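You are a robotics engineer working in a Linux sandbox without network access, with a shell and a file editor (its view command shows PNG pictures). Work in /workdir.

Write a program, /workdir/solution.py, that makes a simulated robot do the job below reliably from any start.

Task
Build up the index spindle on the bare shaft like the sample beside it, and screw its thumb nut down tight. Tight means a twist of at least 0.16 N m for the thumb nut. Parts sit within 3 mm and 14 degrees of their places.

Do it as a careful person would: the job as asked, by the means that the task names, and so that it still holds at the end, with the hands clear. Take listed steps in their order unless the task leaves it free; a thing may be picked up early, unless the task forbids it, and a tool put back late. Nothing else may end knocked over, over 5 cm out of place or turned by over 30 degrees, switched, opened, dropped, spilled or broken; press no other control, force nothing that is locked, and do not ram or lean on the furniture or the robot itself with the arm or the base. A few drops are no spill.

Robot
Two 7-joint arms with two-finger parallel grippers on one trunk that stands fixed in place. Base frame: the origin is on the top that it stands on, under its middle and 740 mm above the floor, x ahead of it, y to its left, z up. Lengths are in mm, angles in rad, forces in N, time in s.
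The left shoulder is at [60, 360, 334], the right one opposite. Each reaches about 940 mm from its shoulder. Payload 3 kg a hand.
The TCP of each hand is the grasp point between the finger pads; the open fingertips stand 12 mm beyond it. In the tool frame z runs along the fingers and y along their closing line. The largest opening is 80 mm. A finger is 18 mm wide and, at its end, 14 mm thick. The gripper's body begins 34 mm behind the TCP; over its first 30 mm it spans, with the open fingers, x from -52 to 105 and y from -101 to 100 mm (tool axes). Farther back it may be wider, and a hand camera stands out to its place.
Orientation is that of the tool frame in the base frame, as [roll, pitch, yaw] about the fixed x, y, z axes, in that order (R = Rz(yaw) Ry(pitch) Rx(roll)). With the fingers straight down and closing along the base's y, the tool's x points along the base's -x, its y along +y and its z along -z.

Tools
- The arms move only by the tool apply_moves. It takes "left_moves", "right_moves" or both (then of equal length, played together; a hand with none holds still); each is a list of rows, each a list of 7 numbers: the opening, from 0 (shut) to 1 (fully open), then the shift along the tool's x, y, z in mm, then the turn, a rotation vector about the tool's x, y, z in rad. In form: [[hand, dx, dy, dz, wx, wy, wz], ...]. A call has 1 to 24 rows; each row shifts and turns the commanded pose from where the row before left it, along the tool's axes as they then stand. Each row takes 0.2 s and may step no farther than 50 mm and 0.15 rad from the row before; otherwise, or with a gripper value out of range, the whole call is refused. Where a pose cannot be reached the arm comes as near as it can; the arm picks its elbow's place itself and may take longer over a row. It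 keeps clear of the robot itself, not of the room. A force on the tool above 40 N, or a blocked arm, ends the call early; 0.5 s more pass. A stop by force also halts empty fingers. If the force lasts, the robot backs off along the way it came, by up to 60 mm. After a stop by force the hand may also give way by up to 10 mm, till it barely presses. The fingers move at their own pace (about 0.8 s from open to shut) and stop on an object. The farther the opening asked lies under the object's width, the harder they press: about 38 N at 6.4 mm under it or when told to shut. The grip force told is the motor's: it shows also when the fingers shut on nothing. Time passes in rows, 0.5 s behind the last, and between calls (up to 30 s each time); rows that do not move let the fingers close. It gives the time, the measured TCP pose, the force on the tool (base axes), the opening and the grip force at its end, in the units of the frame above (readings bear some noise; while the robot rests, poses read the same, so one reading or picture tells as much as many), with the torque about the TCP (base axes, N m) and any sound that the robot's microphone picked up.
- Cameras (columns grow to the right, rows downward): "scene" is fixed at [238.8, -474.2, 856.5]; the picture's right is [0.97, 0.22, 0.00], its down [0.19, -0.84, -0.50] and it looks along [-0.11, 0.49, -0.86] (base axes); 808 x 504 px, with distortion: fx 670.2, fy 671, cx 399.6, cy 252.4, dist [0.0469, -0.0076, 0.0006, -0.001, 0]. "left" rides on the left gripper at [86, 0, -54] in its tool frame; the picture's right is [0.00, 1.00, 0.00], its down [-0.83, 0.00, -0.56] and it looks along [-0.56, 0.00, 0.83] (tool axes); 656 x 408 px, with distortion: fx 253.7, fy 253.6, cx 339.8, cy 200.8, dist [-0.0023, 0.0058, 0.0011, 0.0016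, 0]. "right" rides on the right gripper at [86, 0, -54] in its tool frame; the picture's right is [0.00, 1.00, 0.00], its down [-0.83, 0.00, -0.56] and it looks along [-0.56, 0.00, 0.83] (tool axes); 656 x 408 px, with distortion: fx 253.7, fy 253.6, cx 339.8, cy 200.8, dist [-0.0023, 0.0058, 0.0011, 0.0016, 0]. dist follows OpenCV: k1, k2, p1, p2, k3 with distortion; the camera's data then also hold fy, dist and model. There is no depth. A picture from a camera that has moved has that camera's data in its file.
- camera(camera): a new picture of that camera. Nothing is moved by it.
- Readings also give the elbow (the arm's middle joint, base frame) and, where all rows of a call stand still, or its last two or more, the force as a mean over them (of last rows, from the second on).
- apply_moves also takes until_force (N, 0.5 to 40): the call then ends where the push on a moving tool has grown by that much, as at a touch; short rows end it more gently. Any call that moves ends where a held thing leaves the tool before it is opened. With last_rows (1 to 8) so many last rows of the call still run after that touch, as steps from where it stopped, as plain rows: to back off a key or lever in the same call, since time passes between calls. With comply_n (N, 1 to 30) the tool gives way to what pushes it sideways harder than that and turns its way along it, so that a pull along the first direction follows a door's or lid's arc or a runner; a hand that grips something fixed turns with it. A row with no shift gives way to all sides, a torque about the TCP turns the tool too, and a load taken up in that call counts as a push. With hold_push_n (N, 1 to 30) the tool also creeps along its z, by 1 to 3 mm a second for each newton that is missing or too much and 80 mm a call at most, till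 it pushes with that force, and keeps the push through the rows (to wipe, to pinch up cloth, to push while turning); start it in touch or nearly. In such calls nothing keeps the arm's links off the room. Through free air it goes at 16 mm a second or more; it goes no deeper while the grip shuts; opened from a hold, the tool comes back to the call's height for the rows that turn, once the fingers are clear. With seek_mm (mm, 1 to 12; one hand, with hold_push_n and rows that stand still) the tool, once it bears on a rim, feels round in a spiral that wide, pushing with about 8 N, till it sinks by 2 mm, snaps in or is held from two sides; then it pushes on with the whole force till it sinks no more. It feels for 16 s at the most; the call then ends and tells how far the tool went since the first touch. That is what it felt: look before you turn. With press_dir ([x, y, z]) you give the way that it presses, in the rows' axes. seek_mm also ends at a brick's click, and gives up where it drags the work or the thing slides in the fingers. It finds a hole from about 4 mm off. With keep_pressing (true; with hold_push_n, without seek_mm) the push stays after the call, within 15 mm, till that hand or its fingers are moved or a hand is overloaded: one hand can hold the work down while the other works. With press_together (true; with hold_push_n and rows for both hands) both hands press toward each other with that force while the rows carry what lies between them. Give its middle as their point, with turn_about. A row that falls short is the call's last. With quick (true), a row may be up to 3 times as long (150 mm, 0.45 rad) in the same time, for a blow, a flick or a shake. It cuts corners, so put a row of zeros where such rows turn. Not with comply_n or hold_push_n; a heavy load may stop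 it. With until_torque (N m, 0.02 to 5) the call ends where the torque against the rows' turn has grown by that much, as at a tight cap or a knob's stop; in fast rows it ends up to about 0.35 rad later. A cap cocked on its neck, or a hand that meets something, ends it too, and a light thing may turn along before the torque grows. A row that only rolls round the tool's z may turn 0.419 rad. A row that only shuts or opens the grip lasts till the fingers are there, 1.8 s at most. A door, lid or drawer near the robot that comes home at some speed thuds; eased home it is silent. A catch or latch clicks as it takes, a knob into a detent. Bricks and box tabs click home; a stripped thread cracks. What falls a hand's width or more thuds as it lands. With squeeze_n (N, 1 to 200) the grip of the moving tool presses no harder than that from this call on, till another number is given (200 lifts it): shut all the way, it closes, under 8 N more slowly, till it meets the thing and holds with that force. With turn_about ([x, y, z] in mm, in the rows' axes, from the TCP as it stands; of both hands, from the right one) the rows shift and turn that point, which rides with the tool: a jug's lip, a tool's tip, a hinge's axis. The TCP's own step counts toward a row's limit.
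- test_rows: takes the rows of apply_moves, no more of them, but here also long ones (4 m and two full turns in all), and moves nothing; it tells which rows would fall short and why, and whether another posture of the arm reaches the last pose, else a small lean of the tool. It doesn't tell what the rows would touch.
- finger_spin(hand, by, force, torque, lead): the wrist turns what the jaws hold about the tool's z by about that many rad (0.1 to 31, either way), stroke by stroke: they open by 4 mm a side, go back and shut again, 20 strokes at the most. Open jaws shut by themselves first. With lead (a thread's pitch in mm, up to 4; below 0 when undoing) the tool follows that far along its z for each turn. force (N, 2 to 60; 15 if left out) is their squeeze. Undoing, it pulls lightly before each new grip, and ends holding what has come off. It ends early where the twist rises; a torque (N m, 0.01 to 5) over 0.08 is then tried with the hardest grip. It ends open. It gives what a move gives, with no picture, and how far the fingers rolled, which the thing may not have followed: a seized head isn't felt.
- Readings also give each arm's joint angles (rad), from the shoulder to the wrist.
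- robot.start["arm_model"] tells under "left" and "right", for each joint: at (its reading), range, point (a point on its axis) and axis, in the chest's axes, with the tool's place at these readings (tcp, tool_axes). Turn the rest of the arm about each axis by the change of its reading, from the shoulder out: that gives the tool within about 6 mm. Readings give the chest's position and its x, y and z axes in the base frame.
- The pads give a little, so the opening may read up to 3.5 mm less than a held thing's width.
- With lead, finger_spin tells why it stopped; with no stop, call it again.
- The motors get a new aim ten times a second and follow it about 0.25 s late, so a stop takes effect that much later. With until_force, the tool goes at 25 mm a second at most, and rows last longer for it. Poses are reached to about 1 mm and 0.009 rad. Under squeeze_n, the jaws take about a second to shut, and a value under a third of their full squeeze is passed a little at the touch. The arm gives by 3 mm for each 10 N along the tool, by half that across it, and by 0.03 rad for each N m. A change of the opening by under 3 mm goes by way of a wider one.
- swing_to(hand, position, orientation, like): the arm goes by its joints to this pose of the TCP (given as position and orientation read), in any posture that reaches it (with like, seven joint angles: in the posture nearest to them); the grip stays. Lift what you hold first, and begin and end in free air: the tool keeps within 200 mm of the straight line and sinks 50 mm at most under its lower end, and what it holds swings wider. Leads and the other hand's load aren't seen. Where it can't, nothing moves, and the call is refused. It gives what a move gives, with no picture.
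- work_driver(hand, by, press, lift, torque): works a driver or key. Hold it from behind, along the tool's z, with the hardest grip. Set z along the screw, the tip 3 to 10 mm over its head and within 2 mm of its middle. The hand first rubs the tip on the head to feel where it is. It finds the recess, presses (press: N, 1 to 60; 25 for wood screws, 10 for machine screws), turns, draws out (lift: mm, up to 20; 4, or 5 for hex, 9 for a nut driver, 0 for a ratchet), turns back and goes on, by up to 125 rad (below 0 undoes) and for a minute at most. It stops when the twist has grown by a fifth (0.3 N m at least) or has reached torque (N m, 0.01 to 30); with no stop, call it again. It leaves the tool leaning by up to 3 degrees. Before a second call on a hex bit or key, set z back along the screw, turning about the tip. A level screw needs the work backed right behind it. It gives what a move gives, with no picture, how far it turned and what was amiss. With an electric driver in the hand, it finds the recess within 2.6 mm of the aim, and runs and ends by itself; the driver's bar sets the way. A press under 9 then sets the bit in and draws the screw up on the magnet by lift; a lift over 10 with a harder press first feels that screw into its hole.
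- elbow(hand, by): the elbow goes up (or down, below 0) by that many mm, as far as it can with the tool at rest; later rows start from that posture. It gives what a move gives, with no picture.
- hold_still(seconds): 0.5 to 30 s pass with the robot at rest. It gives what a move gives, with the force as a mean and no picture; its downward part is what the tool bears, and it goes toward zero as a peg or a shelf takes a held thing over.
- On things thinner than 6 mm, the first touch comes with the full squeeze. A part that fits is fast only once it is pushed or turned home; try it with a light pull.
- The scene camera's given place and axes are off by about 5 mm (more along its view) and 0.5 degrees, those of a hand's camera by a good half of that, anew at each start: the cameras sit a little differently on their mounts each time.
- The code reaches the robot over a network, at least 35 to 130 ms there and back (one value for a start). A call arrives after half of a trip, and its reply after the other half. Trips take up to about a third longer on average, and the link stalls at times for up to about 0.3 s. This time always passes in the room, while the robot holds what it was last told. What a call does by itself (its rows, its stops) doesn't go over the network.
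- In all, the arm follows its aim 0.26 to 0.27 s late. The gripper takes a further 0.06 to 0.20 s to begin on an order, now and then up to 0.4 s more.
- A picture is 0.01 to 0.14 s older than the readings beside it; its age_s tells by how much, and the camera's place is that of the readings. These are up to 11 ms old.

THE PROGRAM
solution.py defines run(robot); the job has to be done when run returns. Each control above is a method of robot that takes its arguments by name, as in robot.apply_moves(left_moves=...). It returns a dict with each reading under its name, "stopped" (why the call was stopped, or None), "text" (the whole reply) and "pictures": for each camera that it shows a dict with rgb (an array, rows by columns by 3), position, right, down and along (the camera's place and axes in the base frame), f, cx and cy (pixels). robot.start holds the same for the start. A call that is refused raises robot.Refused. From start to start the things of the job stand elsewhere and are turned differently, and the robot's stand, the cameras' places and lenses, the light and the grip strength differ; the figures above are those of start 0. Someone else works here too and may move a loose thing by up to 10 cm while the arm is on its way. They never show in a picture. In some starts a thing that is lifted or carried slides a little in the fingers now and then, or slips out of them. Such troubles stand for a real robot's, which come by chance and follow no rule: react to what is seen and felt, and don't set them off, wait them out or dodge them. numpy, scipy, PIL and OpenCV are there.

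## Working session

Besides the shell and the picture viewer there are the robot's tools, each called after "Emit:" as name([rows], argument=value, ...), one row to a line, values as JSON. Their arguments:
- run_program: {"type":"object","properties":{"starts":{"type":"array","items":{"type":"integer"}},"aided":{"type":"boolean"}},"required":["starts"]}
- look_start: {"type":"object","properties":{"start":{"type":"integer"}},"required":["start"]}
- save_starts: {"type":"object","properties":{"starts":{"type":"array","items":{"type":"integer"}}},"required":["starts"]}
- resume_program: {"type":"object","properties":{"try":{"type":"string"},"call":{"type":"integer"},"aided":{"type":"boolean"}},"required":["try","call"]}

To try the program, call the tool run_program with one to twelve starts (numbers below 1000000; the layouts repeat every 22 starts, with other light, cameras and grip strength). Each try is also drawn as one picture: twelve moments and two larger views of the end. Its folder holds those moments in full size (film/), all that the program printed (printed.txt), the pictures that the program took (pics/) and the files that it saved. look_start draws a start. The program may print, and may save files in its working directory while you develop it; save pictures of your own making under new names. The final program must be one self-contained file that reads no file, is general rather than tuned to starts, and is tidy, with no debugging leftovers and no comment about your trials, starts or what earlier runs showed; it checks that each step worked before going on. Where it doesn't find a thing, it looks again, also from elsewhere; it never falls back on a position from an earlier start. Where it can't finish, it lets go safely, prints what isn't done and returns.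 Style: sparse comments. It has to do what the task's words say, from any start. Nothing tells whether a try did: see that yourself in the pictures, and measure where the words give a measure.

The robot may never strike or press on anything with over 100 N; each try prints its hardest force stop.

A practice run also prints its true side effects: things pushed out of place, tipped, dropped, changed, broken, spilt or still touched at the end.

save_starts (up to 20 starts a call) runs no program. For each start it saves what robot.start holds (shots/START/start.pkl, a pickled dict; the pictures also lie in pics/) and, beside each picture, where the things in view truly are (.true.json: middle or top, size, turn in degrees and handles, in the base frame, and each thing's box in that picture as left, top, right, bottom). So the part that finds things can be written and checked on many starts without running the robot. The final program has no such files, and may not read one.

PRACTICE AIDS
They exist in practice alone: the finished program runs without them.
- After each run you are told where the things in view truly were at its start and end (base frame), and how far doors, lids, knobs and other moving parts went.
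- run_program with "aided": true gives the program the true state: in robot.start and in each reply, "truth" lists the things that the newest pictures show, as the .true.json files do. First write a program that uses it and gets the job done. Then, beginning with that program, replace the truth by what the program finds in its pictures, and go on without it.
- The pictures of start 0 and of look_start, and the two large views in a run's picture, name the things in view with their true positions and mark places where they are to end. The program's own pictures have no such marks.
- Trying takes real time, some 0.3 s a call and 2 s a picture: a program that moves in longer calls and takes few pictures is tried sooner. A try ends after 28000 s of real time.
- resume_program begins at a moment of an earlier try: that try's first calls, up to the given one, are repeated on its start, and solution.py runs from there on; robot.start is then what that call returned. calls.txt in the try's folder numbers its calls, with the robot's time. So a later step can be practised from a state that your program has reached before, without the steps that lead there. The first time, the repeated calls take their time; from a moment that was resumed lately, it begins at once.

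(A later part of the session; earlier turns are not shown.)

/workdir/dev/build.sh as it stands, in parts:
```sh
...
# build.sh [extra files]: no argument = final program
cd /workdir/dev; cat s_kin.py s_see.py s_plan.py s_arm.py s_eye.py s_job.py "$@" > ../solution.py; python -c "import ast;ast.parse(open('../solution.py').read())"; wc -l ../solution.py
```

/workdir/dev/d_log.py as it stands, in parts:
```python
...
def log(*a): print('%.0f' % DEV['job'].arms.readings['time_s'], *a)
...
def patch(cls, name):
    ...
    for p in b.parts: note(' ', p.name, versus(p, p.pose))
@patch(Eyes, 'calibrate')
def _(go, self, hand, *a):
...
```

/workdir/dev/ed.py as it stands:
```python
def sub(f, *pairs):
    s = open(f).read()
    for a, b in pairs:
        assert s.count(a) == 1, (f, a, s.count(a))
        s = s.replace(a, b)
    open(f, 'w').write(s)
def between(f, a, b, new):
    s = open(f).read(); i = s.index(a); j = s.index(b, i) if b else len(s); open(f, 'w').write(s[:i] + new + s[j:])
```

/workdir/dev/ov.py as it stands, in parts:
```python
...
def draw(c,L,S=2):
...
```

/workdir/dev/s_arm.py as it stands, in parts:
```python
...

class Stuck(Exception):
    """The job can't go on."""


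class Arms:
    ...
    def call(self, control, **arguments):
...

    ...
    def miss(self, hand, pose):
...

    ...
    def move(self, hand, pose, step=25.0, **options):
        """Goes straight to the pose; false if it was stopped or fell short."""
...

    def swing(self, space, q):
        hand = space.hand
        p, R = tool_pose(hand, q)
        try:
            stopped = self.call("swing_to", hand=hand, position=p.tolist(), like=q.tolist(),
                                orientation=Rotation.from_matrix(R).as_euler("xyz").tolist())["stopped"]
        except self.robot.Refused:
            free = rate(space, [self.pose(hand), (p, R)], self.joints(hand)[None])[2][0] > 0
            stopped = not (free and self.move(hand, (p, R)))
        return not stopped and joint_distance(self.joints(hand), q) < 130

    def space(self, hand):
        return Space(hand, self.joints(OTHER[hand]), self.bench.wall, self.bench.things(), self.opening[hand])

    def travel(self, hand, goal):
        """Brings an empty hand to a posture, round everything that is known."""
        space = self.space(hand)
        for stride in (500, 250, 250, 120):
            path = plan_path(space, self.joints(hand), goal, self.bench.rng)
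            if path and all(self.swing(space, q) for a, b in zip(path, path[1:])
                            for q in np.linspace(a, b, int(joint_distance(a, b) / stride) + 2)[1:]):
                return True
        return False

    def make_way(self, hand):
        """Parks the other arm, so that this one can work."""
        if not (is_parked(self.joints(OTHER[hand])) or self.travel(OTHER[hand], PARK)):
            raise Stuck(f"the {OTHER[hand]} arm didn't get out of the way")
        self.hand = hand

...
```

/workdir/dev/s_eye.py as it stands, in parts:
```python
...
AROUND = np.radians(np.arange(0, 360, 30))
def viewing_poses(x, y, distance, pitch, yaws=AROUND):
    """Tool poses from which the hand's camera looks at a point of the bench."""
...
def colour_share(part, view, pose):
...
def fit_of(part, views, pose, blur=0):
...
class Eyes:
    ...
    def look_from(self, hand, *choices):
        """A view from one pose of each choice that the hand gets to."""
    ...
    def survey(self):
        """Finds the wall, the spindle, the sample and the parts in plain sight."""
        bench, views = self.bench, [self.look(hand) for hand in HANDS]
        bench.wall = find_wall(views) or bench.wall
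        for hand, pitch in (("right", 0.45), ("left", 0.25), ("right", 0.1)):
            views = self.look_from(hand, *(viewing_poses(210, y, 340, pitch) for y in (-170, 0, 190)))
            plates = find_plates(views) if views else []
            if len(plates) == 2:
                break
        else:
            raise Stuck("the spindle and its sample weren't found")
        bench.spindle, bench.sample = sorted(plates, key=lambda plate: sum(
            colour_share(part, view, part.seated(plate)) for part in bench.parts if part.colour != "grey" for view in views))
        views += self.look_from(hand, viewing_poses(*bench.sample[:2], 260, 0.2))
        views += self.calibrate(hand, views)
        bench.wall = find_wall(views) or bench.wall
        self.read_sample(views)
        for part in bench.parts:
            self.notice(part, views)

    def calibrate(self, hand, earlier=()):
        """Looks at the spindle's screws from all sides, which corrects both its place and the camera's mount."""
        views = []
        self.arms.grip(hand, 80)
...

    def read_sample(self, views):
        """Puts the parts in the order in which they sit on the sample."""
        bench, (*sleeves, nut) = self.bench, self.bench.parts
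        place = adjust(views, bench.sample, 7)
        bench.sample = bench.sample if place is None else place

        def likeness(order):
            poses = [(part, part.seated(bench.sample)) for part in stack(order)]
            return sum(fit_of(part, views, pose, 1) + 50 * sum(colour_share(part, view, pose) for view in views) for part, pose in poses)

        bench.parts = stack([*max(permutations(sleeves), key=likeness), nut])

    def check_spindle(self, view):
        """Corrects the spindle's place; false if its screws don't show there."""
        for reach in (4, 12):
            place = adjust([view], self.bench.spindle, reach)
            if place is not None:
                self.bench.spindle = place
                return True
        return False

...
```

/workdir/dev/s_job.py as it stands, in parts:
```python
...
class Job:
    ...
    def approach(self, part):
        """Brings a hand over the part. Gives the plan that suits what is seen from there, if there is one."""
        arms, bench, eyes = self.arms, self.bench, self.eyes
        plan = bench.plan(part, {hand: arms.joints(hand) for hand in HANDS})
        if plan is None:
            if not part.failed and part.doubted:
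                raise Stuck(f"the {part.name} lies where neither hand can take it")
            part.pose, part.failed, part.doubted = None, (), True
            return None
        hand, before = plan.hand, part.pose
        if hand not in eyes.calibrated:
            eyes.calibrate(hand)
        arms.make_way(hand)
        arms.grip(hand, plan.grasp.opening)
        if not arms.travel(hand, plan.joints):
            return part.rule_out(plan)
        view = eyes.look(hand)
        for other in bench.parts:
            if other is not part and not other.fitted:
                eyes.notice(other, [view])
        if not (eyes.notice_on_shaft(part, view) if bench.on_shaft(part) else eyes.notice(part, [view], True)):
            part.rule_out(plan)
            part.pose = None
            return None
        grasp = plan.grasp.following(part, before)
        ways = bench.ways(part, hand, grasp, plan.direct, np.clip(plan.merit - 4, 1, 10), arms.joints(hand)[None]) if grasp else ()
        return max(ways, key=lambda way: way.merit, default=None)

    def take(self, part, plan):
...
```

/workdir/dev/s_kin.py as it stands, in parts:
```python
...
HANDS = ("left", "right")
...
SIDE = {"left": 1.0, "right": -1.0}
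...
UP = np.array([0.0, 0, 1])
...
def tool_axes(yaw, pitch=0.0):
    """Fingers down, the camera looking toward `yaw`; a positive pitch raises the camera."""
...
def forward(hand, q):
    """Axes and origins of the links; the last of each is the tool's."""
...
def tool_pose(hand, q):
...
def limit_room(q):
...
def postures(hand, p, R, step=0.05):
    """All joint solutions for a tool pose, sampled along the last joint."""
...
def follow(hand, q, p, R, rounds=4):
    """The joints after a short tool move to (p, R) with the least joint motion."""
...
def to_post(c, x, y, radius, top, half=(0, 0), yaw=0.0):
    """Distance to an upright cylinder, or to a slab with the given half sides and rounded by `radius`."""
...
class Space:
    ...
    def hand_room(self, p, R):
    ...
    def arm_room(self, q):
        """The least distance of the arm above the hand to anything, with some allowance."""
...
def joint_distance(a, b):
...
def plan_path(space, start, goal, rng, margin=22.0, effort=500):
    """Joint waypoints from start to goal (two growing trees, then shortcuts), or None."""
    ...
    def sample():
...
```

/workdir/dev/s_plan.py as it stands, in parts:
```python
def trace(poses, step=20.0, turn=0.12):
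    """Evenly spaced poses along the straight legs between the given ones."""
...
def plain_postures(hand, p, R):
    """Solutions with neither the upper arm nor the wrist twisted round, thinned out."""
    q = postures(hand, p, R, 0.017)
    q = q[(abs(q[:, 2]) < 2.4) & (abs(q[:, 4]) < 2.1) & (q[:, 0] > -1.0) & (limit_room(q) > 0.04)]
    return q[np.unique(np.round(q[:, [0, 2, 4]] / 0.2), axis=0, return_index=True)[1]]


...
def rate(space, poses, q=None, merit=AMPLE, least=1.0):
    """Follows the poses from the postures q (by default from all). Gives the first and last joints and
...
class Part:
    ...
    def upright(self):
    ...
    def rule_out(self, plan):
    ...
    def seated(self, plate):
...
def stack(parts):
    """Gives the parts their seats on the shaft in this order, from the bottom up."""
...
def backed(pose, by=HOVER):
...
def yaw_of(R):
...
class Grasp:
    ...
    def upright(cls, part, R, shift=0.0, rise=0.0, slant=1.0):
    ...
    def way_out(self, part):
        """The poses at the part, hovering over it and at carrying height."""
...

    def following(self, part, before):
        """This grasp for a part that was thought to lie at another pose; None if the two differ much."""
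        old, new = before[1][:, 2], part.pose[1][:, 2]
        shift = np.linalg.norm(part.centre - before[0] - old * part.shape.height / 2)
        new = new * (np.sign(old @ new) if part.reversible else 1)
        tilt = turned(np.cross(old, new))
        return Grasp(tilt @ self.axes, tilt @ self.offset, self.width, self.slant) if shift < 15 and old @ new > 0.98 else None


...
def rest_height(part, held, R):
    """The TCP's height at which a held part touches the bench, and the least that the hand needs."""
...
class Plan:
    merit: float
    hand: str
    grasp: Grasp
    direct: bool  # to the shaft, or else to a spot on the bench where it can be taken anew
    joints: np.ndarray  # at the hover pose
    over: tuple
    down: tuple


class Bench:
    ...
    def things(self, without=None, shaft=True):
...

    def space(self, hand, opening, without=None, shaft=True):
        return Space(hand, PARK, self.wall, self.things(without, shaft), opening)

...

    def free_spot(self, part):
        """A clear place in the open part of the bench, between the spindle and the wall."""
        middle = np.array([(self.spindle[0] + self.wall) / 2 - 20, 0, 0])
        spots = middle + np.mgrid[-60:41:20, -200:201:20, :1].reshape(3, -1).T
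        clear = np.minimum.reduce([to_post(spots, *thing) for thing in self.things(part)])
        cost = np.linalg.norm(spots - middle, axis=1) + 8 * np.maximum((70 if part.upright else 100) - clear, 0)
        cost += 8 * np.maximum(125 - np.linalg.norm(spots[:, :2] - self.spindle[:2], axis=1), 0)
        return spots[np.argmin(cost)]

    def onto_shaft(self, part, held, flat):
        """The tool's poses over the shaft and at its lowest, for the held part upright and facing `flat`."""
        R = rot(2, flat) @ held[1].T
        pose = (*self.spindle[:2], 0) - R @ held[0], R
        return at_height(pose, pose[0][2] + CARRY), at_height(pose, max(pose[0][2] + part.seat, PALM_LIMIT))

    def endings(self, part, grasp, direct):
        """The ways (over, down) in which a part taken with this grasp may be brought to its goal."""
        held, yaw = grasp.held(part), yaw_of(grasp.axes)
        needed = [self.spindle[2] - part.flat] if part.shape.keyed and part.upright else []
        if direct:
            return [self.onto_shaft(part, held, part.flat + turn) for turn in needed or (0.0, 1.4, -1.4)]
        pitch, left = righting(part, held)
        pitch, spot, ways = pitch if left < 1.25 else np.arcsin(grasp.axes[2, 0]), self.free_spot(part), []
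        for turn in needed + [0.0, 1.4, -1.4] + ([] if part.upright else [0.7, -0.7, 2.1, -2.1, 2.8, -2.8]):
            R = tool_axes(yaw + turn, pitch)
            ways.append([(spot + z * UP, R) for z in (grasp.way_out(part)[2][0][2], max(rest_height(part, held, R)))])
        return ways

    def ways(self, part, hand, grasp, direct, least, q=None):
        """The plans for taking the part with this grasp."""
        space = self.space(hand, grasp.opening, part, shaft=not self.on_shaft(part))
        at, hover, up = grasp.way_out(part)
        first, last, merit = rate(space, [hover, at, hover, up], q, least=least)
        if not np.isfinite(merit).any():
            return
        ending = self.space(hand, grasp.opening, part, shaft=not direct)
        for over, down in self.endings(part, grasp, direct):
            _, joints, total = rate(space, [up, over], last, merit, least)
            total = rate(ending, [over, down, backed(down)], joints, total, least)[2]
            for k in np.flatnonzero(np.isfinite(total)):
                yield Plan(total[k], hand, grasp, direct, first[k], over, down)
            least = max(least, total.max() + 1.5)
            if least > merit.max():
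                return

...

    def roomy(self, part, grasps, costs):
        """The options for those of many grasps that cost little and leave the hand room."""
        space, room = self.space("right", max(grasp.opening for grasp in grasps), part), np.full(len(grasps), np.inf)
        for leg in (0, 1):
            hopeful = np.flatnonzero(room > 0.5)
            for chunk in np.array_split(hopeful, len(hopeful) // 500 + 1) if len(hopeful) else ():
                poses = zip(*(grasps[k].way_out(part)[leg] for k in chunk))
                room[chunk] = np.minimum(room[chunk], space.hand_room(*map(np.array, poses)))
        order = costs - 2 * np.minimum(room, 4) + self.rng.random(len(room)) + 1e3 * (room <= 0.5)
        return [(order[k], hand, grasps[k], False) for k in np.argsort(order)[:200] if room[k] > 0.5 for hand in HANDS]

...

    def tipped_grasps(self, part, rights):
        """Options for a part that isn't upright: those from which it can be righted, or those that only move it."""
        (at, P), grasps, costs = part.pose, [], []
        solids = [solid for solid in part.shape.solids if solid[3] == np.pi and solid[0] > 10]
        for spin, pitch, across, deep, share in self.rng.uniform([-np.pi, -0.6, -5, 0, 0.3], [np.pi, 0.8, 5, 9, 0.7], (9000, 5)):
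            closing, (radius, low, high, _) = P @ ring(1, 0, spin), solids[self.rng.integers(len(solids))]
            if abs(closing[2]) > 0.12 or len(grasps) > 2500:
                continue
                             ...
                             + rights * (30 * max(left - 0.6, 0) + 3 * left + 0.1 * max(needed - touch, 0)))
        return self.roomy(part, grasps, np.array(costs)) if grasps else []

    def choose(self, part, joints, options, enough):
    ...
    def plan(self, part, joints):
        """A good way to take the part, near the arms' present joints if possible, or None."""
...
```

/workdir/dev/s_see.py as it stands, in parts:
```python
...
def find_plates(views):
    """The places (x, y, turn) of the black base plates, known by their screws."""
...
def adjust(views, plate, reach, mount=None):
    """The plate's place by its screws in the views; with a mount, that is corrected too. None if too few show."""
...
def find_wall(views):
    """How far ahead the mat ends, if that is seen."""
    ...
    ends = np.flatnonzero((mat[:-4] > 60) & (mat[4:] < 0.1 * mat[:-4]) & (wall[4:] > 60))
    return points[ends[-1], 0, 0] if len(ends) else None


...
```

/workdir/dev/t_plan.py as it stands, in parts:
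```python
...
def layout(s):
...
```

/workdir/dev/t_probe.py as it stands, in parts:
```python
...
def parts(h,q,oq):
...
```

```bash
cd /workdir/dev; cp -r . /tmp/dev_backup_1 2>/dev/null; cat > /tmp/e.py <<'EOF'
import sys; sys.path.insert(0,'/workdir/dev')
from ed import *
sub('s_plan.py',
('''    """Solutions with neither the upper arm nor the wrist twisted round, thinned out."""
    q = postures(hand, p, R, 0.017)
    q = q[(abs(q[:, 2]) < 2.4) & (abs(q[:, 4]) < 2.1) & (q[:, 0] > -1.0) & (limit_room(q) > 0.04)]
''','''    """Solutions that don't twist the upper arm or the wrist round or reach behind the post, thinned out."""
    q = postures(hand, p, R, 0.017)
    elbow, wrist = (forward(hand, q)[1][j] * (1, SIDE[hand], 1) for j in (2, 4))
    in_front = (wrist[:, 1] > 0) | (np.cross(elbow, wrist)[:, 2] < 0)
    q = q[in_front & (abs(q[:, 2]) < 2.4) & (abs(q[:, 4]) < 2.1) & (q[:, 0] > -1.0) & (limit_room(q) > 0.04)]
'''),
('''    joints: np.ndarray  # at the hover pose
''','''    joints: np.ndarray  # at carrying height over the part
'''),
('''        """The plans for taking the part with this grasp."""
''','''        """The plans for taking the part with this grasp, from above or from the hovering postures q."""
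'''),
('''rate(space, [hover, at, hover, up], q, least=least)''','''rate(space, [up] * (q is None) + [hover, at, hover, up], q, least=least)'''),
)
between('s_plan.py','    def roomy(self','    def tipped_grasps','''    def hand_room(self, part, grasps):
        """For many grasps, the hand's room at the part and on its way up."""
        space, room = self.space("right", max(grasp.opening for grasp in grasps), part), np.full(len(grasps), np.inf)
        for leg in range(3):
            hopeful = np.flatnonzero(room > -3)
            for chunk in np.array_split(hopeful, len(hopeful) // 500 + 1) if len(hopeful) else ():
                poses = zip(*(grasps[k].way_out(part)[leg] for k in chunk))
                room[chunk] = np.minimum(room[chunk], space.hand_room(*map(np.array, poses)))
        return room

    def tight_grasps(self, part):
        """Options for an upright part in a narrow place: the roomiest grasps of each direction, bred from random ones."""
        low, high = [-np.pi, -0.6, -5, 0, 0], [np.pi, 1.0, 5, 6, 2]
        draws = self.rng.uniform(low, high, (3000, 5))
        for spread in (1, 0.6, 0.3, 0):
            grasps = [Grasp.upright(part, tool_axes(*draw[:2]), *draw[2:]) for draw in draws]
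            room, bite = self.hand_room(part, grasps), np.array([grasp.bite(part) for grasp in grasps])
            costs = 5 * np.maximum(4 - bite, 0) - 0.3 * bite - 2 * np.minimum(room, 5)
            order = np.argsort(costs)
            kept = order[np.sort(np.unique(np.round(draws[order, :2] / 0.15), axis=0, return_index=True)[1])[:120]]
            offspring = np.repeat(draws[kept], 12, 0) + spread * self.rng.normal(0, (0.08, 0.08, 2, 1.5, 0.4), (12 * len(kept), 5))
            draws = np.vstack([draws[kept], np.clip(offspring, low, high)])
        return [(costs[k], hand, grasps[k], False) for k in kept if room[k] > 0.5 and bite[k] >= 4 for hand in HANDS]

''')
sub('s_plan.py',
('''        return self.roomy(part, grasps, np.array(costs)) if grasps else []
''','''        if not grasps:
            return []
        room = self.hand_room(part, grasps)
        costs = costs - 2 * np.minimum(room, 4) + 1e3 * (room <= 0.5)
        return [(costs[k], hand, grasps[k], False) for k in np.argsort(costs)[:200] if room[k] > 0.5 for hand in HANDS]
'''),
('''    def following(self''','''    def bite(self, part):
        """The length over which an upright part lies well between the pads."""
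        heights = np.arange(part.shape.solids[0][1], part.shape.height, 0.25) - part.shape.height / 2
        x, _, z = ((np.outer(heights, UP) - self.offset) @ self.axes).T
        return 0.25 * ((abs(x) < 7) & (abs(z - 3.5) < 8)).sum()

    def following(self'''))
sub('s_see.py', ('return points[ends[-1], 0, 0] if','return points[ends[-1] + 1, 0, 0] if'))
EOF
python /tmp/e.py; time OMP_NUM_THREADS=1 python t_plan.py 5 20
```

```text
5 pull [310. -59.] l m20 p0.00 3s | disc [ 112. -129.] l m20 p0.00 1s | spac [162. 255.] r m6 p-0.22 ST 13s | spac [279.   2.] r m18 p0.00 5s | flag [  4. 186.] l m14 p0.71 ST 23s | flag [281.  -2.] l m20 p0.00 0s | thum [  30. -165.] l m18 p0.00 2s
20 pull [ 120. -210.] l m20 p-0.25 ST 5s | pull [322.  19.] r m20 p0.25 15s | disc [179. -86.] r m20 p0.25 7s | spac [68. 67.] l m4 p-0.31 ST 13s | spac [324.  18.] r m20 p0.00 7s | flag [241.   3.] r m20 p0.00 2s | thum [158. 218.] r m20 p0.00 1s
real	1m36.594s
user	1m34.549s
sys	0m1.202s
```

```bash
cd /workdir/dev; cat > t_t2.py <<'EOF'
from t_plan import *
s=int(sys.argv[1]); b=layout(s) or layout(s+22); n=int(sys.argv[2]); p=b.parts[n]
for q in b.parts[:n]: q.pose=q.seated(b.spindle)
opts=sorted(b.tight_grasps(p), key=lambda o:o[0])
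for c,h,g,_ in opts[:60]:
    sp=b.space(h,g.opening,p); at,hover,up=g.way_out(p)
    r=[float(sp.hand_room(*map(np.array,zip(*trace(x,5)))).min()) for x in ([at,hover],[hover,up])]
    m=[rate(sp,x,least=-50)[2] for x in ([at,hover],[up,hover,at,hover,up])]
    w=max([x.merit for x in b.ways(p,h,g,False,1.)], default=-9)
    if len(m[0]) and m[0].max()>-20: print('%.1f'%c,h,'yaw %.2f pitch %.2f'%(yaw_of(g.axes),np.arcsin(g.axes[2,0])),'sl %.1f'%g.slant,g.offset,'bite',g.bite(p),'room',np.round(r,1),'rate',[round(float(x.max()),1) if len(x) else None for x in m],'ways %.1f'%w)
EOF
OMP_NUM_THREADS=1 python t_t2.py 5 2 | head -24 & OMP_NUM_THREADS=1 python t_t2.py 20 2 > /tmp/o2; wait; echo; head -20 /tmp/o2
```

```text
-12.2 left yaw -1.72 pitch 0.80 sl 1.4 [-0.81 -5.22 10.81] bite 7.25 room [ 5.  27.8] rate [10.0, 10.0] ways -9.0
-12.1 left yaw -1.72 pitch 0.85 sl 1.5 [-0.87 -5.68 10.69] bite 7.0 room [ 5.  27.1] rate [10.0, 10.0] ways -9.0
-12.0 left yaw -1.74 pitch 0.82 sl 1.9 [-0.96 -5.81 10.77] bite 6.75 room [ 5.1 27.5] rate [10.2, 10.2] ways -9.0
-11.3 left yaw -1.75 pitch 0.95 sl 2.0 [-0.8  -4.31 14.04] bite 4.5 room [ 5.5 22.8] rate [11.0, 11.0] ways -9.0
-8.8 left yaw -1.76 pitch 0.99 sl 0.0 [-1.12 -5.89 14.66] bite 4.0 room [3.8 8.5] rate [7.6, 7.6] ways -9.0
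-7.9 left yaw -1.69 pitch 0.98 sl 1.3 [-0.63 -5.42 13.84] bite 5.25 room [ 3.2 25.9] rate [4.5, 4.5] ways -9.0
-7.2 left yaw -1.71 pitch 0.64 sl 0.3 [-1.03 -7.53 11.11] bite 4.5 room [ 2.9 14.3] rate [5.4, 0.2] ways -9.0
-7.2 right yaw -1.71 pitch 0.64 sl 0.3 [-1.03 -7.53 11.11] bite 4.5 room [ 2.9 14.3] rate [-3.1, 5.9] ways -9.0
-7.2 left yaw 2.37 pitch -0.22 sl 0.1 [ 2.21 -2.15 13.32] bite 4.75 room [2.9 3.6] rate [5.7, None] ways -9.0
-7.2 right yaw 2.37 pitch -0.22 sl 0.1 [ 2.21 -2.15 13.32] bite 4.75 room [2.9 3.6] rate [5.7, 5.7] ways 5.7
-6.5 left yaw 2.49 pitch -0.19 sl 0.7 [ 4.81 -3.69 12.76] bite 4.75 room [ 2.5 10.1] rate [5.1, None] ways -9.0
-6.5 right yaw 2.49 pitch -0.19 sl 0.7 [ 4.81 -3.69 12.76] bite 4.75 room [ 2.5 10.1] rate [5.1, 5.1] ways 5.1
-4.2 left yaw 2.32 pitch -0.20 sl 0.3 [ 1.89 -2.02 12.39] bite 5.75 room [1.2 4.2] rate [2.4, None] ways -9.0
-4.2 right yaw 2.32 pitch -0.20 sl 0.3 [ 1.89 -2.02 12.39] bite 5.75 room [1.2 4.2] rate [2.4, 2.4] ways 2.4
-4.0 left yaw -1.73 pitch 0.65 sl 0.5 [-1.18 -7.52 11.17] bite 4.25 room [ 1.4 18.7] rate [2.8, 2.8] ways -9.0
-4.0 right yaw -1.73 pitch 0.65 sl 0.5 [-1.18 -7.52 11.17] bite 4.25 room [ 1.4 18.7] rate [-6.0, 2.8] ways -9.0
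-3.9 left yaw 2.47 pitch -0.23 sl 1.0 [ 2.66 -2.11 13.95] bite 4.0 room [1.4 9.6] rate [2.7, None] ways -9.0
-3.9 right yaw 2.47 pitch -0.23 sl 1.0 [ 2.66 -2.11 13.95] bite 4.0 room [1.4 9.6] rate [2.7, 2.7] ways 2.7
-3.6 left yaw 2.50 pitch -0.23 sl 1.1 [ 1.81 -1.36 13.95] bite 4.25 room [ 1.2 11.2] rate [2.4, None] ways -9.0
-3.6 right yaw 2.50 pitch -0.23 sl 1.1 [ 1.81 -1.36 13.95] bite 4.25 room [ 1.2 11.2] rate [2.4, 2.4] ways 2.4
-3.3 left yaw -1.56 pitch 0.95 sl 0.0 [ 0.06 -7.79 11.49] bite 4.25 room [ 1.  12.3] rate [2.0, 2.0] ways 2.0
-2.8 left yaw 2.69 pitch -0.24 sl 0.6 [ 1.36 -0.67 14.31] bite 4.0 room [0.8 7.9] rate [1.6, None] ways -9.0
-2.8 right yaw 2.69 pitch -0.24 sl 0.6 [ 1.36 -0.67 14.31] bite 4.0 room [0.8 7.9] rate [1.6, 1.6] ways 1.6
-2.5 left yaw 1.45 pitch -0.60 sl 0.9 [-0.93 -7.46 11.78] bite 4.0 room [ 0.7 28. ] rate [1.3, 1.3] ways -9.0

-11.6 right yaw -2.01 pitch -0.31 sl 1.2 [ 1.1   2.35 12.92] bite 5.25 room [2.5 5.6] rate [6.5, 6.5] ways -9.0
-11.5 right yaw -2.01 pitch -0.39 sl 0.0 [-0.66 -1.4  14.94] bite 5.0 room [ 5.  22.7] rate [10.0, 10.0] ways -9.0
-11.4 right yaw 2.05 pitch 0.94 sl 0.5 [-2.42  4.69 14.46] bite 4.75 room [ 5.2 16.1] rate [-18.3, -18.3] ways -9.0
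-10.7 right yaw -2.03 pitch -0.41 sl 0.4 [-0.16 -0.31 15.34] bite 4.25 room [ 4.1 16. ] rate [7.9, 7.9] ways -9.0
-10.7 left yaw -2.26 pitch -0.17 sl 0.7 [3.76 4.57 9.32] bite 8.25 room [ 3.6 12.9] rate [8.2, None] ways -9.0
-10.7 right yaw -2.26 pitch -0.17 sl 0.7 [3.76 4.57 9.32] bite 8.25 room [ 3.6 12.9] rate [8.2, 8.2] ways -9.0
-10.2 right yaw -2.04 pitch -0.31 sl 1.2 [ 1.19  2.37 13.43] bite 4.75 room [4.4 7.9] rate [8.8, 8.8] ways -9.0
-10.1 left yaw -2.14 pitch -0.21 sl 1.7 [ 3.31  5.17 12.11] bite 5.25 room [ 4.3 16.5] rate [8.5, None] ways -9.0
-10.1 right yaw -2.14 pitch -0.21 sl 1.7 [ 3.31  5.17 12.11] bite 5.25 room [ 4.3 16.5] rate [8.5, 8.3] ways -9.0
-9.3 right yaw 2.03 pitch 0.80 sl 0.0 [-3.48  6.97 11.43] bite 4.0 room [ 4.1 17.8] rate [-0.8, -0.8] ways -9.0
-8.9 left yaw -1.94 pitch -0.22 sl 1.2 [ 1.43  3.66 11.81] bite 6.0 room [ 2.9 10.6] rate [4.7, -24.5] ways -9.0
-8.9 right yaw -1.94 pitch -0.22 sl 1.2 [ 1.43  3.66 11.81] bite 6.0 room [ 2.9 10.6] rate [7.1, 7.1] ways -9.0
-8.1 right yaw 2.02 pitch 0.81 sl 0.0 [-3.41  7.01 10.79] bite 4.5 room [ 3.4 18.2] rate [-4.0, -4.0] ways -9.0
-7.5 left yaw -2.31 pitch -0.23 sl 0.0 [ 2.99  3.29 12.97] bite 4.75 room [ 3.  15.9] rate [6.1, None] ways -9.0
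-7.5 right yaw -2.31 pitch -0.23 sl 0.0 [ 2.99  3.29 12.97] bite 4.75 room [ 3.  15.9] rate [6.1, 6.1] ways -9.0
-6.3 left yaw -2.33 pitch -0.13 sl 0.3 [ 3.48  3.71 12.21] bite 5.5 room [ 1.5 11.3] rate [3.5, None] ways -9.0
-6.3 right yaw -2.33 pitch -0.13 sl 0.3 [ 3.48  3.71 12.21] bite 5.5 room [ 1.5 11.3] rate [3.5, 3.5] ways -9.0
-6.1 left yaw 0.24 pitch 0.27 sl 0.8 [-3.12 -0.78 11.76] bite 8.0 room [1.3 6.5] rate [3.7, 3.2] ways -9.0
-6.1 right yaw 0.24 pitch 0.27 sl 0.8 [-3.12 -0.78 11.76] bite 8.0 room [1.3 6.5] rate [3.7, 3.7] ways -9.0
-5.0 left yaw 0.20 pitch 0.27 sl 0.9 [-3.13 -0.65 12.94] bite 6.75 room [0.5 6.4] rate [2.5, 2.5] ways -9.0
```

```bash
cd /workdir/dev; cat > t_t3.py <<'EOF'
from t_plan import *
s=int(sys.argv[1]); b=layout(s) or layout(s+22); n=int(sys.argv[2]); p=b.parts[n]
for q in b.parts[:n]: q.pose=q.seated(b.spindle)
opts=sorted(b.tight_grasps(p), key=lambda o:o[0]); k=0
for c,h,g,_ in opts[:30]:
    sp=b.space(h,g.opening,p); at,hover,up=g.way_out(p)
    f,l,m=rate(sp,[up,hover,at,hover,up])
    if not np.isfinite(m).any(): continue
    k+=1
    if k>3: break
    print(h,'yaw %.2f pitch %.2f'%(yaw_of(g.axes),np.arcsin(g.axes[2,0])), up[0], l[np.isfinite(m)][:3].round(2).tolist())
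    for over,down in b.endings(p,g,False):
        q=l[np.isfinite(m)]; out=[]
        for leg in ([up,over],[over,down,backed(down)]):
            T=trace(leg); hr=sp.hand_room(*map(np.array,zip(*T))).min(); ar=[];lr=[]
            for pose in T: q=follow(h,q,*pose,2); ar.append(sp.arm_room(q)); lr.append(140*limit_room(q)-3)
            out.append('hand %.0f arm %s lim %s'%(hr,np.min(ar,0).round()[:4],np.min(lr,0).round()[:4]))
        print('    ',over[0],'%.2f'%yaw_of(over[1]),out,q[0].round(2))
EOF
OMP_NUM_THREADS=1 python t_t3.py 5 2 & OMP_NUM_THREADS=1 python t_t3.py 20 2 > /tmp/o2; wait; echo; head -20 /tmp/o2
```

```text
left yaw -1.72 pitch 0.80 [154.88 208.89 143.81] [[-0.82, 0.47, 2.01, 2.9, -0.65, 1.41, 0.12], [-0.86, 0.44, 2.06, 2.9, -0.62, 1.39, 0.1], [0.35, -0.47, 1.11, 2.95, 0.08, 1.17, -0.54]]
     [281.5    0.   143.81] -1.72 ['hand 45 arm [-35. -22.  41.  41.] lim [16. 16. 10. 10.]', 'hand -3 arm [-62. -66.  31.  36.] lim [ 71.  66. 112. 122.]'] [-1.11 -0.86  2.3   2.02  0.22  1.24 -0.71]
     [281.5    0.   143.81] -0.32 ['hand 18 arm [-56. -56. -56. -56.] lim [16. 16. 10. 10.]', 'hand -16 arm [-90. -90. -91. -90.] lim [119.  78. 118. 119.]'] [ 0.14  0.77  0.71  2.02 -0.09  1.23  0.61]
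     [281.5    0.   143.81] -3.12 ['hand 40 arm [9. 9. 9. 9.] lim [16. 16. 10. 10.]', 'hand -29 arm [-51. -45. -49. -23.] lim [48. 48. 42. 49.]'] [-0.79 -0.59  2.12  2.61 -1.29  0.32 -0.42]
left yaw -1.72 pitch 0.85 [154.63 206.78 143.69] [[-0.84, 0.35, 2.08, 2.88, -0.56, 1.38, 0.06], [-0.71, 0.46, 1.91, 2.87, -0.64, 1.44, 0.14], [-0.74, 0.43, 1.95, 2.87, -0.62, 1.42, 0.12]]
     [281.5    0.   143.69] -1.72 ['hand 45 arm [-16.  41.  -4.  14.] lim [19. 21. 20. 28.]', 'hand -3 arm [-65.  33. -59.  -5.] lim [ 63. 117.  57.  78.]'] [-1.17 -0.81  2.37  2.02  0.15  1.23 -0.66]
     [281.5    0.   143.69] -0.32 ['hand 18 arm [-56. -58. -57. -85.] lim [19. 21. 20. 28.]', 'hand -16 arm [ -90.  -93.  -92. -114.] lim [ 73. 118. 118.  75.]'] [-1.52 -0.88  2.28  1.95  0.87  1.59 -0.09]
     [281.5    0.   143.69] -3.12 ['hand 39 arm [8. 8. 8. 8.] lim [19. 21. 20. 28.]', 'hand -29 arm [-38. -23. -51. -23.] lim [49. 49. 48. 47.]'] [-0.86 -0.53  2.19  2.61 -1.34  0.38 -0.4 ]
left yaw -1.74 pitch 0.82 [153.71 205.03 143.77] [[-0.88, 0.38, 2.11, 2.89, -0.57, 1.36, 0.06], [-0.64, 0.63, 1.81, 2.86, -0.75, 1.53, 0.24], [-0.71, 0.52, 1.9, 2.87, -0.68, 1.46, 0.17]]
     [281.5    0.   143.77] -1.74 ['hand 45 arm [-14.  41.  41.  18.] lim [17. 21. 20. 26.]', 'hand -4 arm [-64.  28.  34.  -2.] lim [ 62. 107. 115.  80.]'] [-1.17 -0.81  2.37  2.02  0.14  1.22 -0.66]
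     [281.5    0.   143.77] -0.34 ['hand 19 arm [-55. -68. -61. -85.] lim [17. 21. 20. 26.]', 'hand -15 arm [ -89. -100.  -95. -114.] lim [ 73. 107. 116.  77.]'] [-1.52 -0.88  2.28  1.95  0.86  1.59 -0.09]
     [281.5    0.   143.77] -3.14 ['hand 39 arm [7. 7. 7. 7.] lim [17. 21. 20. 26.]', 'hand -29 arm [-35. -23. -23. -23.] lim [48. 48. 49. 46.]'] [-0.87 -0.52  2.2   2.61 -1.38  0.38 -0.38]

left yaw -2.01 pitch -0.31 [ 77.03  86.22 145.92] [[-0.37, 0.55, 2.07, 2.92, 2.0, -0.43, -2.41], [-0.39, 0.52, 2.09, 2.9, 2.05, -0.4, -2.46], [2.75, -0.52, -1.05, 2.9, 2.05, -0.4, -2.46]]
     [321.5   20.   145.92] -2.01 ['hand 21 arm [-19. -18. -18.] lim [-49. -47. -47.]', 'hand 14 arm [-29. -28. -28.] lim [-49. -47. -47.]'] [-0.28  1.1   1.3   2.28  1.85 -0.76 -3.31]
     [321.5   20.   145.92] -0.61 ['hand 30 arm [28. 28. 28.] lim [  2.   4. -65.]', 'hand 31 arm [10. 10. 10.] lim [  -2.    1. -113.]'] [ 0.46  0.45  0.75  2.59  1.38 -0.46 -0.93]
     [321.5   20.   145.92] 2.87 ['hand 4 arm [-54. -54. -54.] lim [-158. -158. -158.]', 'hand -11 arm [-60. -60. -60.] lim [-168. -169. -169.]'] [-0.06  1.52  1.39  1.84  1.88 -1.41 -4.83]
right yaw -2.01 pitch -0.31 [ 77.03  86.22 145.92] [[0.09, 1.04, 1.46, 2.29, -0.92, 1.3, -2.1], [0.1, 0.93, 1.43, 2.3, -0.84, 1.22, -2.16], [0.07, 1.35, 1.55, 2.26, -1.13, 1.54, -1.98]]
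     [321.5   20.   145.92] -2.01 ['hand 21 arm [-24. -11. -52. -41.] lim [94. 97. 50. 71.]', 'hand 14 arm [-47. -38. -60. -56.] lim [76. 88. 37. 56.]'] [-0.23  1.12  1.26  2.15 -1.13  1.34 -2.56]
     [321.5   20.   145.92] -0.61 ['hand 30 arm [-10.  -1. -31. -23.] lim [-12. -14. -10. -11.]', 'hand 31 arm [-32. -26. -41. -38.] lim [-12. -14. -10. -11.]'] [-0.27  1.14  1.34  2.36 -1.57  1.39 -3.62]
     [321.5   20.   145.92] 2.87 ['hand 4 arm [-10.  -3. -45. -32.] lim [87. 85. 50. 71.]', 'hand -11 arm [-42. -30. -56. -53.] lim [88. 86. 40. 66.]'] [-0.44  0.99  1.18  2.34 -0.96  0.83 -1.43]
left yaw -2.01 pitch -0.39 [ 67.75  66.46 147.94] [[-0.45, 0.48, 2.18, 2.92, 1.95, -0.29, -2.32], [2.69, -0.48, -0.96, 2.92, 1.95, -0.29, -2.32], [2.01, -0.24, -0.18, 3.0, 1.86, 0.11, -2.02]]
     [321.5   20.   147.94] -2.01 ['hand 18 arm [-26. -26. -11.] lim [-45. -45. -21.]', 'hand 10 arm [-37. -37.  21.] lim [-45. -45.  49.]'] [-0.36  1.15  1.33  2.3   1.84 -0.74 -3.36]
     [321.5   20.   147.94] -0.61 ['hand 38 arm [ 30.  30. -11.] lim [  4. -54. -21.]', 'hand 25 arm [-1. -1. 39.] lim [-29. -85.  12.]'] [ 0.25  0.59  0.94  2.67  1.14 -0.68 -0.77]
     [321.5   20.   147.94] 2.87 ['hand -1 arm [-60. -60. -20.] lim [-162. -162.  -21.]', 'hand -19 arm [-65. -65. -39.] lim [-176. -176.   76.]'] [-0.05  1.59  1.42  1.76  1.91 -1.48 -4.88]
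```

```bash
cd /workdir/dev; cat > /tmp/e.py <<'EOF'
import sys; sys.path.insert(0,'/workdir/dev')
from ed import *
between('s_plan.py','    def free_spot(self','    def onto_shaft','''    def free_spots(self, part):
        """A few clear places in the open part of the bench between the spindle and the wall, the best first."""
        middle = np.array([(self.spindle[0] + self.wall) / 2 - 20, 0, 0])
        spots = middle + np.mgrid[-80:41:20, -200:201:20, :1].reshape(3, -1).T
        clear = np.minimum.reduce([to_post(spots, *thing) for thing in self.things(part)])
        cost = np.linalg.norm(spots - middle, axis=1) + 8 * np.maximum((70 if part.upright else 100) - clear, 0)
        cost += 8 * np.maximum(125 - np.linalg.norm(spots[:, :2] - self.spindle[:2], axis=1), 0)
        chosen = []
        for k in np.argsort(cost):
            if len(chosen) < 5 and clear[k] > 45 and all(np.linalg.norm(spots[k] - spot) > 55 for spot in chosen):
                chosen.append(spots[k])
        return chosen

''')
between('s_plan.py','        pitch, spot, ways =','    def ways(','''        pitch, ways = pitch if left < 1.25 else np.arcsin(grasp.axes[2, 0]), []
        heights = grasp.way_out(part)[2][0][2], max(rest_height(part, held, tool_axes(yaw, pitch)))
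        turns = needed + [0.0, 0.7, -0.7, 1.4, -1.4] + ([] if part.upright else [2.1, -2.1, 2.8, -2.8])
        return [[(spot + z * UP, tool_axes(yaw + turn, pitch)) for z in heights] for spot, turn in product(self.free_spots(part), turns)]

''')
sub('s_plan.py',("        pitch, ways = pitch if left < 1.25 else np.arcsin(grasp.axes[2, 0]), []\n","        pitch = pitch if left < 1.25 else np.arcsin(grasp.axes[2, 0])\n"),
('''            _, joints, total = rate(space, [up, over], last, merit, least)
''','''            if 2 * ending.hand_room(*down) < least:
                continue
            _, joints, total = rate(space, [up, over], last, merit, least)
'''))
EOF
python /tmp/e.py; time (OMP_NUM_THREADS=1 python t_plan.py 5 0 6 & OMP_NUM_THREADS=1 python t_plan.py 20 21 15 > /tmp/o2; wait; cat /tmp/o2)
```

```text
5 pull [310. -59.] l m20 p0.00 2s | disc [ 112. -129.] l m20 p0.00 1s | spac [162. 255.] l m10 p0.80 ST 10s | spac [322. -35.] l m20 p0.00 0s | flag [  4. 186.] r m10 p0.66 ST 33s | flag [281.  82.] r m19 p0.00 1s | thum [  30. -165.] l m19 p0.00 3s
0 pull [  57. -216.] l m20 p-0.45 ST 6s | pull [322. -43.] l m20 p0.00 0s | disc [ 145. -199.] l m20 p0.00 0s | spac [285. 166.] r m19 p0.00 2s | flag [ 99. 205.] r m11 p0.00 1s | thum [199. 137.] r m19 p0.00 0s
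6 pull [128. -78.] l m18 p0.25 6s | disc [261.   2.] l m16 p0.25 12s | spac [ 15. 212.] l m11 p0.69 ST 18s | spac [282.   2.] r m20 p0.00 9s | flag [ 70. 216.] r m15 p-0.45 ST 8s | flag [323.  42.] r m20 p0.00 0s | thum [  54. -192.] l m20 p0.00 ST 4s | thum [282.   0.] r m19 p0.00 6s
20 pull [ 120. -210.] l m20 p-0.25 ST 4s | pull [321.  19.] r m19 p0.25 14s | disc [179. -86.] r m20 p0.25 7s | spac [68. 67.] r m7 p-0.31 ST 14s | spac [219. -99.] r m20 p0.25 17s | flag [241.   3.] r m20 p0.00 0s | thum [158. 218.] r m20 p0.00 1s
21 pull [292.  65.] r m20 p0.00 3s | disc [191. -25.] r m18 p0.00 2s | spac [ 56. 228.] r m6 p-0.52 ST 17s | spac [281.  -0.] r m20 p0.00 0s | flag [302. 201.] r m20 p0.00 0s | thum [ 114. -182.] l m15 p0.25 6s
15 pull [ 248. -106.] r m18 p0.25 19s | disc [ 202. -258.] l m20 p-0.25 ST 5s | disc [242. -61.] r m18 p0.00 4s | spac [ -2. 205.] l m10 p0.74 ST 30s | spac [322. -58.] r m19 p0.00 10s | flag [165. 203.] r m20 p0.00 0s | thum [283.  14.] r m20 p0.00 0s
real	2m37.675s
user	4m31.382s
sys	0m2.483s
```

```bash
cd /workdir/runs; cat 024_start18/printed.txt | cut -c1-200; grep -B1 -A1 REFUSED 024_start18/trace.txt | cut -c1-160 | head -40; cat 024_start21/printed.txt | cut -c1-200;
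```

```text
51 survey [155.   -0.1] 180.1 [254.7 260.1] 444.0 pdsft missing []
129  TRAVEL FAILED left [0.76, 1.06, 0.73, 1.34, -0.52, 1.17, -2.11] [1.03, 0.93, 0.32, 1.36, -0.1, 1.07, -2.36]
129  RULED OUT pulley approach 1317 None
148  SLIPPED at [ 244.4 -307.8  100.6] 0.0
157  FIND pulley 1 views [ 244.4 -265.1    0. ] t0 y-149 err [-0.6 -0.1  0. ] y4 T0
223  SLIPPED at [ 257.6 -173.6  143. ] 0.0
229  FIND disc 1 views [ 280.4 -204.1   -0. ] t0 y-3 err [ 0.4 -0.1 -0. ] y0 T0
418  TRAVEL FAILED left [1.79, 0.19, -0.31, 2.83, 0.37, 0.86, -0.02] [2.09, 0.23, -0.57, 2.82, 0.46, 0.89, -0.08]
418  RULED OUT flag approach 1317 None
484  SLIPPED at [207.9  55.6 146.4] 0.0
491  FIND flag 1 views [146.8 112.   -0. ] t0 y12 err [-0.   0.5 -0. ] y1 T0
518  slid [-0.4  0.3  2.8] [156.6   0.5 123.3] t1 y-177 err [ 0.5 -0.1  0.3] y-0 T2
601  TRAVEL FAILED left [0.39, 0.95, 1.17, 2.3, -0.97, 0.96, -1.91] [0.55, 0.71, 1.02, 2.33, -0.71, 0.79, -2.07]
601  RULED OUT thumb nut approach 1317 None
626  TRAVEL FAILED left [0.56, 0.89, 1.12, 2.18, -0.88, 1.13, -2.42] [0.89, 0.6, 0.79, 2.21, -0.54, 0.9, -2.71]
626  RULED OUT thumb nut approach 1317 None
673  SLIPPED at [277.3   1.8 145.4] 0.1
682  FIND thumb nut 1 views [256.   -1.6   0. ] t0 y25 err [0.  0.4 0. ] y0 T0
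958  twists True [0.18, 0.17, 0.19, 0.24, 0.2, 0.21, 0.26, 0.24, 0.32] grip 27.9
962 TIGHT [155.    0.3  97. ] t0 y179 err [-0.   0.3 -1. ] y0 T0
The spindle is built and its thumb nut is tight.
111.8 cal left 4 [154.76, 0.02] [-0.9  1.8  1.6 -1.5  2.2 -9.6]
119.4 REFUSED swing_to it found no way there; nothing moved
119.4 apply_moves stopped: stopped in row 6 (left hand): the arm was blocked (arm near the other arm); the commanded pose is now the measured one sound: None
121.5 REFUSED swing_to it found no way there; nothing moved
123.4 REFUSED swing_to it found no way there; nothing moved
124.8 REFUSED swing_to it found no way there; nothing moved
125.7 REFUSED swing_to it found no way there; nothing moved
127.1 REFUSED swing_to it found no way there; nothing moved
128.0 REFUSED swing_to it found no way there; nothing moved
128.9 plan pulley [ 230.7 -304.8    0. ] t0 y-159 err [0.7 0.2 0. ] y3 T0 left m20 p-0.25 stage 2s
--
355.7 plan flag [ 36.5 196.3  -0. ] t0 y47 err [ 0.2 -0.7 -0. ] y-1 T0 left m16 p0.72 stage 16s
407.4 REFUSED swing_to it found no way there; nothing moved
411.7 REFUSED swing_to it found no way there; nothing moved
414.3 REFUSED swing_to it found no way there; nothing moved
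415.5 REFUSED swing_to it found no way there; nothing moved
416.8 REFUSED swing_to it found no way there; nothing moved
417.7 plan flag [ 36.5 196.3  -0. ] t0 y47 err [ 0.2 -0.7 -0. ] y-1 T0 right m9 p-0.35 stage 14s
--
531.5 plan thumb nut [ -2.7 -85.7  -0. ] t0 y-66 err [-0.7 -0.7 -0. ] y-0 T0 left m11 p-0.25 stage 6s
589.2 REFUSED swing_to it found no way there; nothing moved
593.6 REFUSED swing_to it found no way there; nothing moved
594.8 REFUSED swing_to it found no way there; nothing moved
596.6 REFUSED swing_to it found no way there; nothing moved
598.9 REFUSED swing_to it found no way there; nothing moved
599.8 REFUSED swing_to it found no way there; nothing moved
600.9 plan thumb nut [ -2.7 -85.7  -0. ] t0 y-66 err [-0.7 -0.7 -0. ] y-0 T0 left m9 p-0.31 stage 9s
611.5 REFUSED swing_to it found no way there; nothing moved
613.5 REFUSED swing_to it found no way there; nothing moved
614.6 REFUSED swing_to it found no way there; nothing moved
616.8 REFUSED swing_to it found no way there; nothing moved
620.7 REFUSED swing_to it found no way there; nothing moved
622.2 REFUSED swing_to it found no way there; nothing moved
623.8 REFUSED swing_to it found no way there; nothing moved
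624.7 REFUSED swing_to it found no way there; nothing moved
625.6 plan thumb nut [ -2.7 -85.7  -0. ] t0 y-66 err [-0.7 -0.7 -0. ] y-0 T0 left m8 p-0.41 stage 24s
38 survey [154.7 100. ] 180.0 [254.8 359.6] 444.0 pdsft missing []
59  moved pulley [292.1  64.8   0. ] [331.3  18.4   0. ] t0 y50 err [-0.7 -0.6  0. ] y1 T0
125  SLIPPED at [190.8 -25.1  67.2] 0.0
132  FIND disc 1 views [189.5 -24.6  -0. ] t0 y43 err [-0.5  0.4 -0. ] y-0 T0
173  thread disc True tries 2
450  TRAVEL FAILED left [2.01, -0.9, -1.09, 3.0, -0.98, 0.95, 0.3] [2.19, -1.14, -1.32, 2.99, -1.26, 1.18, 0.47]
699  twists True [0.17, 0.17, 0.21, 0.21, 0.2, 0.12, 0.1, 0.3, 0.31, 0.19] grip 23.2
704 TIGHT [155.9  99.5  96.4] t0 y176 err [-1.1 -0.5 -1.6] y0 T0
The spindle is built and its thumb nut is tight.
```

```bash
cd /workdir/dev; cat > /tmp/e.py <<'EOF'
import sys; sys.path.insert(0,'/workdir/dev')
from ed import *
between('s_arm.py','    def swing(self','    def space(self','''    def swing(self, space, q):
        """Goes by the joints to a posture, or else straight to its pose if that way is free."""
        hand, now = space.hand, self.joints(space.hand)
        p, R = tool_pose(hand, q)
        try:
            stopped = self.call("swing_to", hand=hand, position=p.tolist(), like=q.tolist(),
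                                orientation=Rotation.from_matrix(R).as_euler("xyz").tolist())["stopped"]
        except self.robot.Refused:
            free = joint_distance(now, q) < NEAR or rate(space, [self.pose(hand), (p, R)], now[None])[2][0] > 0
            stopped = not (free and self.move(hand, (p, R)))
        return not stopped and joint_distance(self.joints(hand), q) < NEAR

''')
between('s_arm.py','    def travel(self','    def make_way','''    def travel(self, hand, goal):
        """Brings an empty hand to a posture, or at least to its pose, round everything that is known."""
        space = self.space(hand)
        for stride in (500, 250, 250, 120):
            path = plan_path(space, self.joints(hand), goal, self.bench.rng)
            if path is None:
                break
            stops = [q for a, b in zip(path, path[1:]) for q in np.linspace(a, b, int(joint_distance(a, b) / stride) + 2)[1:]]
            if all(self.swing(space, q) for q in stops) or self.miss(hand, tool_pose(hand, goal)) < 6:
                return True
        return False

''')
sub('s_arm.py',('''class Stuck(Exception):''','''NEAR = 130.0


class Stuck(Exception):'''))
sub('s_job.py',('''        if not arms.travel(hand, plan.joints):
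''','''        if not (arms.travel(hand, plan.joints) and arms.move(hand, plan.grasp.way_out(part)[1])):
'''),
('''        ways = bench.ways(part, hand, grasp, plan.direct, np.clip(plan.merit - 4, 1, 10), arms.joints(hand)[None]) if grasp else ()
        return max(ways, key=lambda way: way.merit, default=None)
''','''        if grasp is None:
            return None
        ways = bench.ways(part, hand, grasp, plan.direct, np.clip(plan.merit - 6, 1, 8), arms.joints(hand)[None])
        return max(ways, key=lambda way: way.merit, default=None) or part.rule_out(plan)
'''))
sub('s_eye.py',('''        views += self.look_from(hand, viewing_poses(*bench.sample[:2], 260, 0.2))
        views += self.calibrate(hand, views)
        bench.wall = find_wall(views) or bench.wall
        self.read_sample(views)
''','''        views += self.calibrate(hand, views)
        bench.wall = find_wall(views) or bench.wall
        for yaws in (AROUND, AROUND[:6], AROUND[6:], AROUND[3:9]):
            views += self.look_from(hand, [pose for distance in (240, 300, 360) for pose in viewing_poses(*bench.sample[:2], distance, 0, yaws)])
            if self.read_sample(views):
                break
        else:
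            raise Stuck("the sample's order couldn't be made out")
'''))
between('s_eye.py','    def read_sample(self','    def check_spindle','''    def read_sample(self, views):
        """Puts the parts in the order in which they sit on the sample; false if that doesn't show clearly."""
        bench, (*sleeves, nut) = self.bench, self.bench.parts
        rough = next((plate for plate in find_plates(views) if np.linalg.norm(plate[:2] - bench.sample[:2]) < 40), bench.sample)
        place = adjust(views, rough, 5)
        bench.sample = rough if place is None else place

        def likeness(order):
            poses = [(part, part.seated(bench.sample)) for part in stack(order)]
            return sum(fit_of(part, views, pose, 1) + 50 * sum(colour_share(part, view, pose) for view in views) for part, pose in poses)

        likenesses = {order: likeness(order) for order in permutations(sleeves)}
        second, best = sorted(likenesses, key=likenesses.get)[-2:]
        bench.parts = stack([*best, nut])
        return likenesses[best] > max(likenesses[second] + 80, 300)

''')
sub('d_log.py',('''@patch(Eyes, 'calibrate')''','''@patch(Eyes, 'read_sample')
def _(go, self, views):
    r = go()
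    if not r: log(' SAMPLE UNCLEAR', self.bench.sample, len(views))
    return r
@patch(Eyes, 'calibrate')'''))
EOF
python /tmp/e.py; grep -n "Part\b" s_plan.py | head -3; ./build.sh d_log.py
```

```text
62:class Part:
112:    return [Part("pulley", "grey", Shape([(19.2, 0, 20, whole)], 6.2, 4.8), 7.0, reversible=True),
113:            Part("disc", "grey", Shape([(12, 0, 13.8, whole), (27.5, 0, 1.6, whole)], 6.2, 4.8, (19.5, 25, 1.15)), 4.5),
1681 ../solution.py
```

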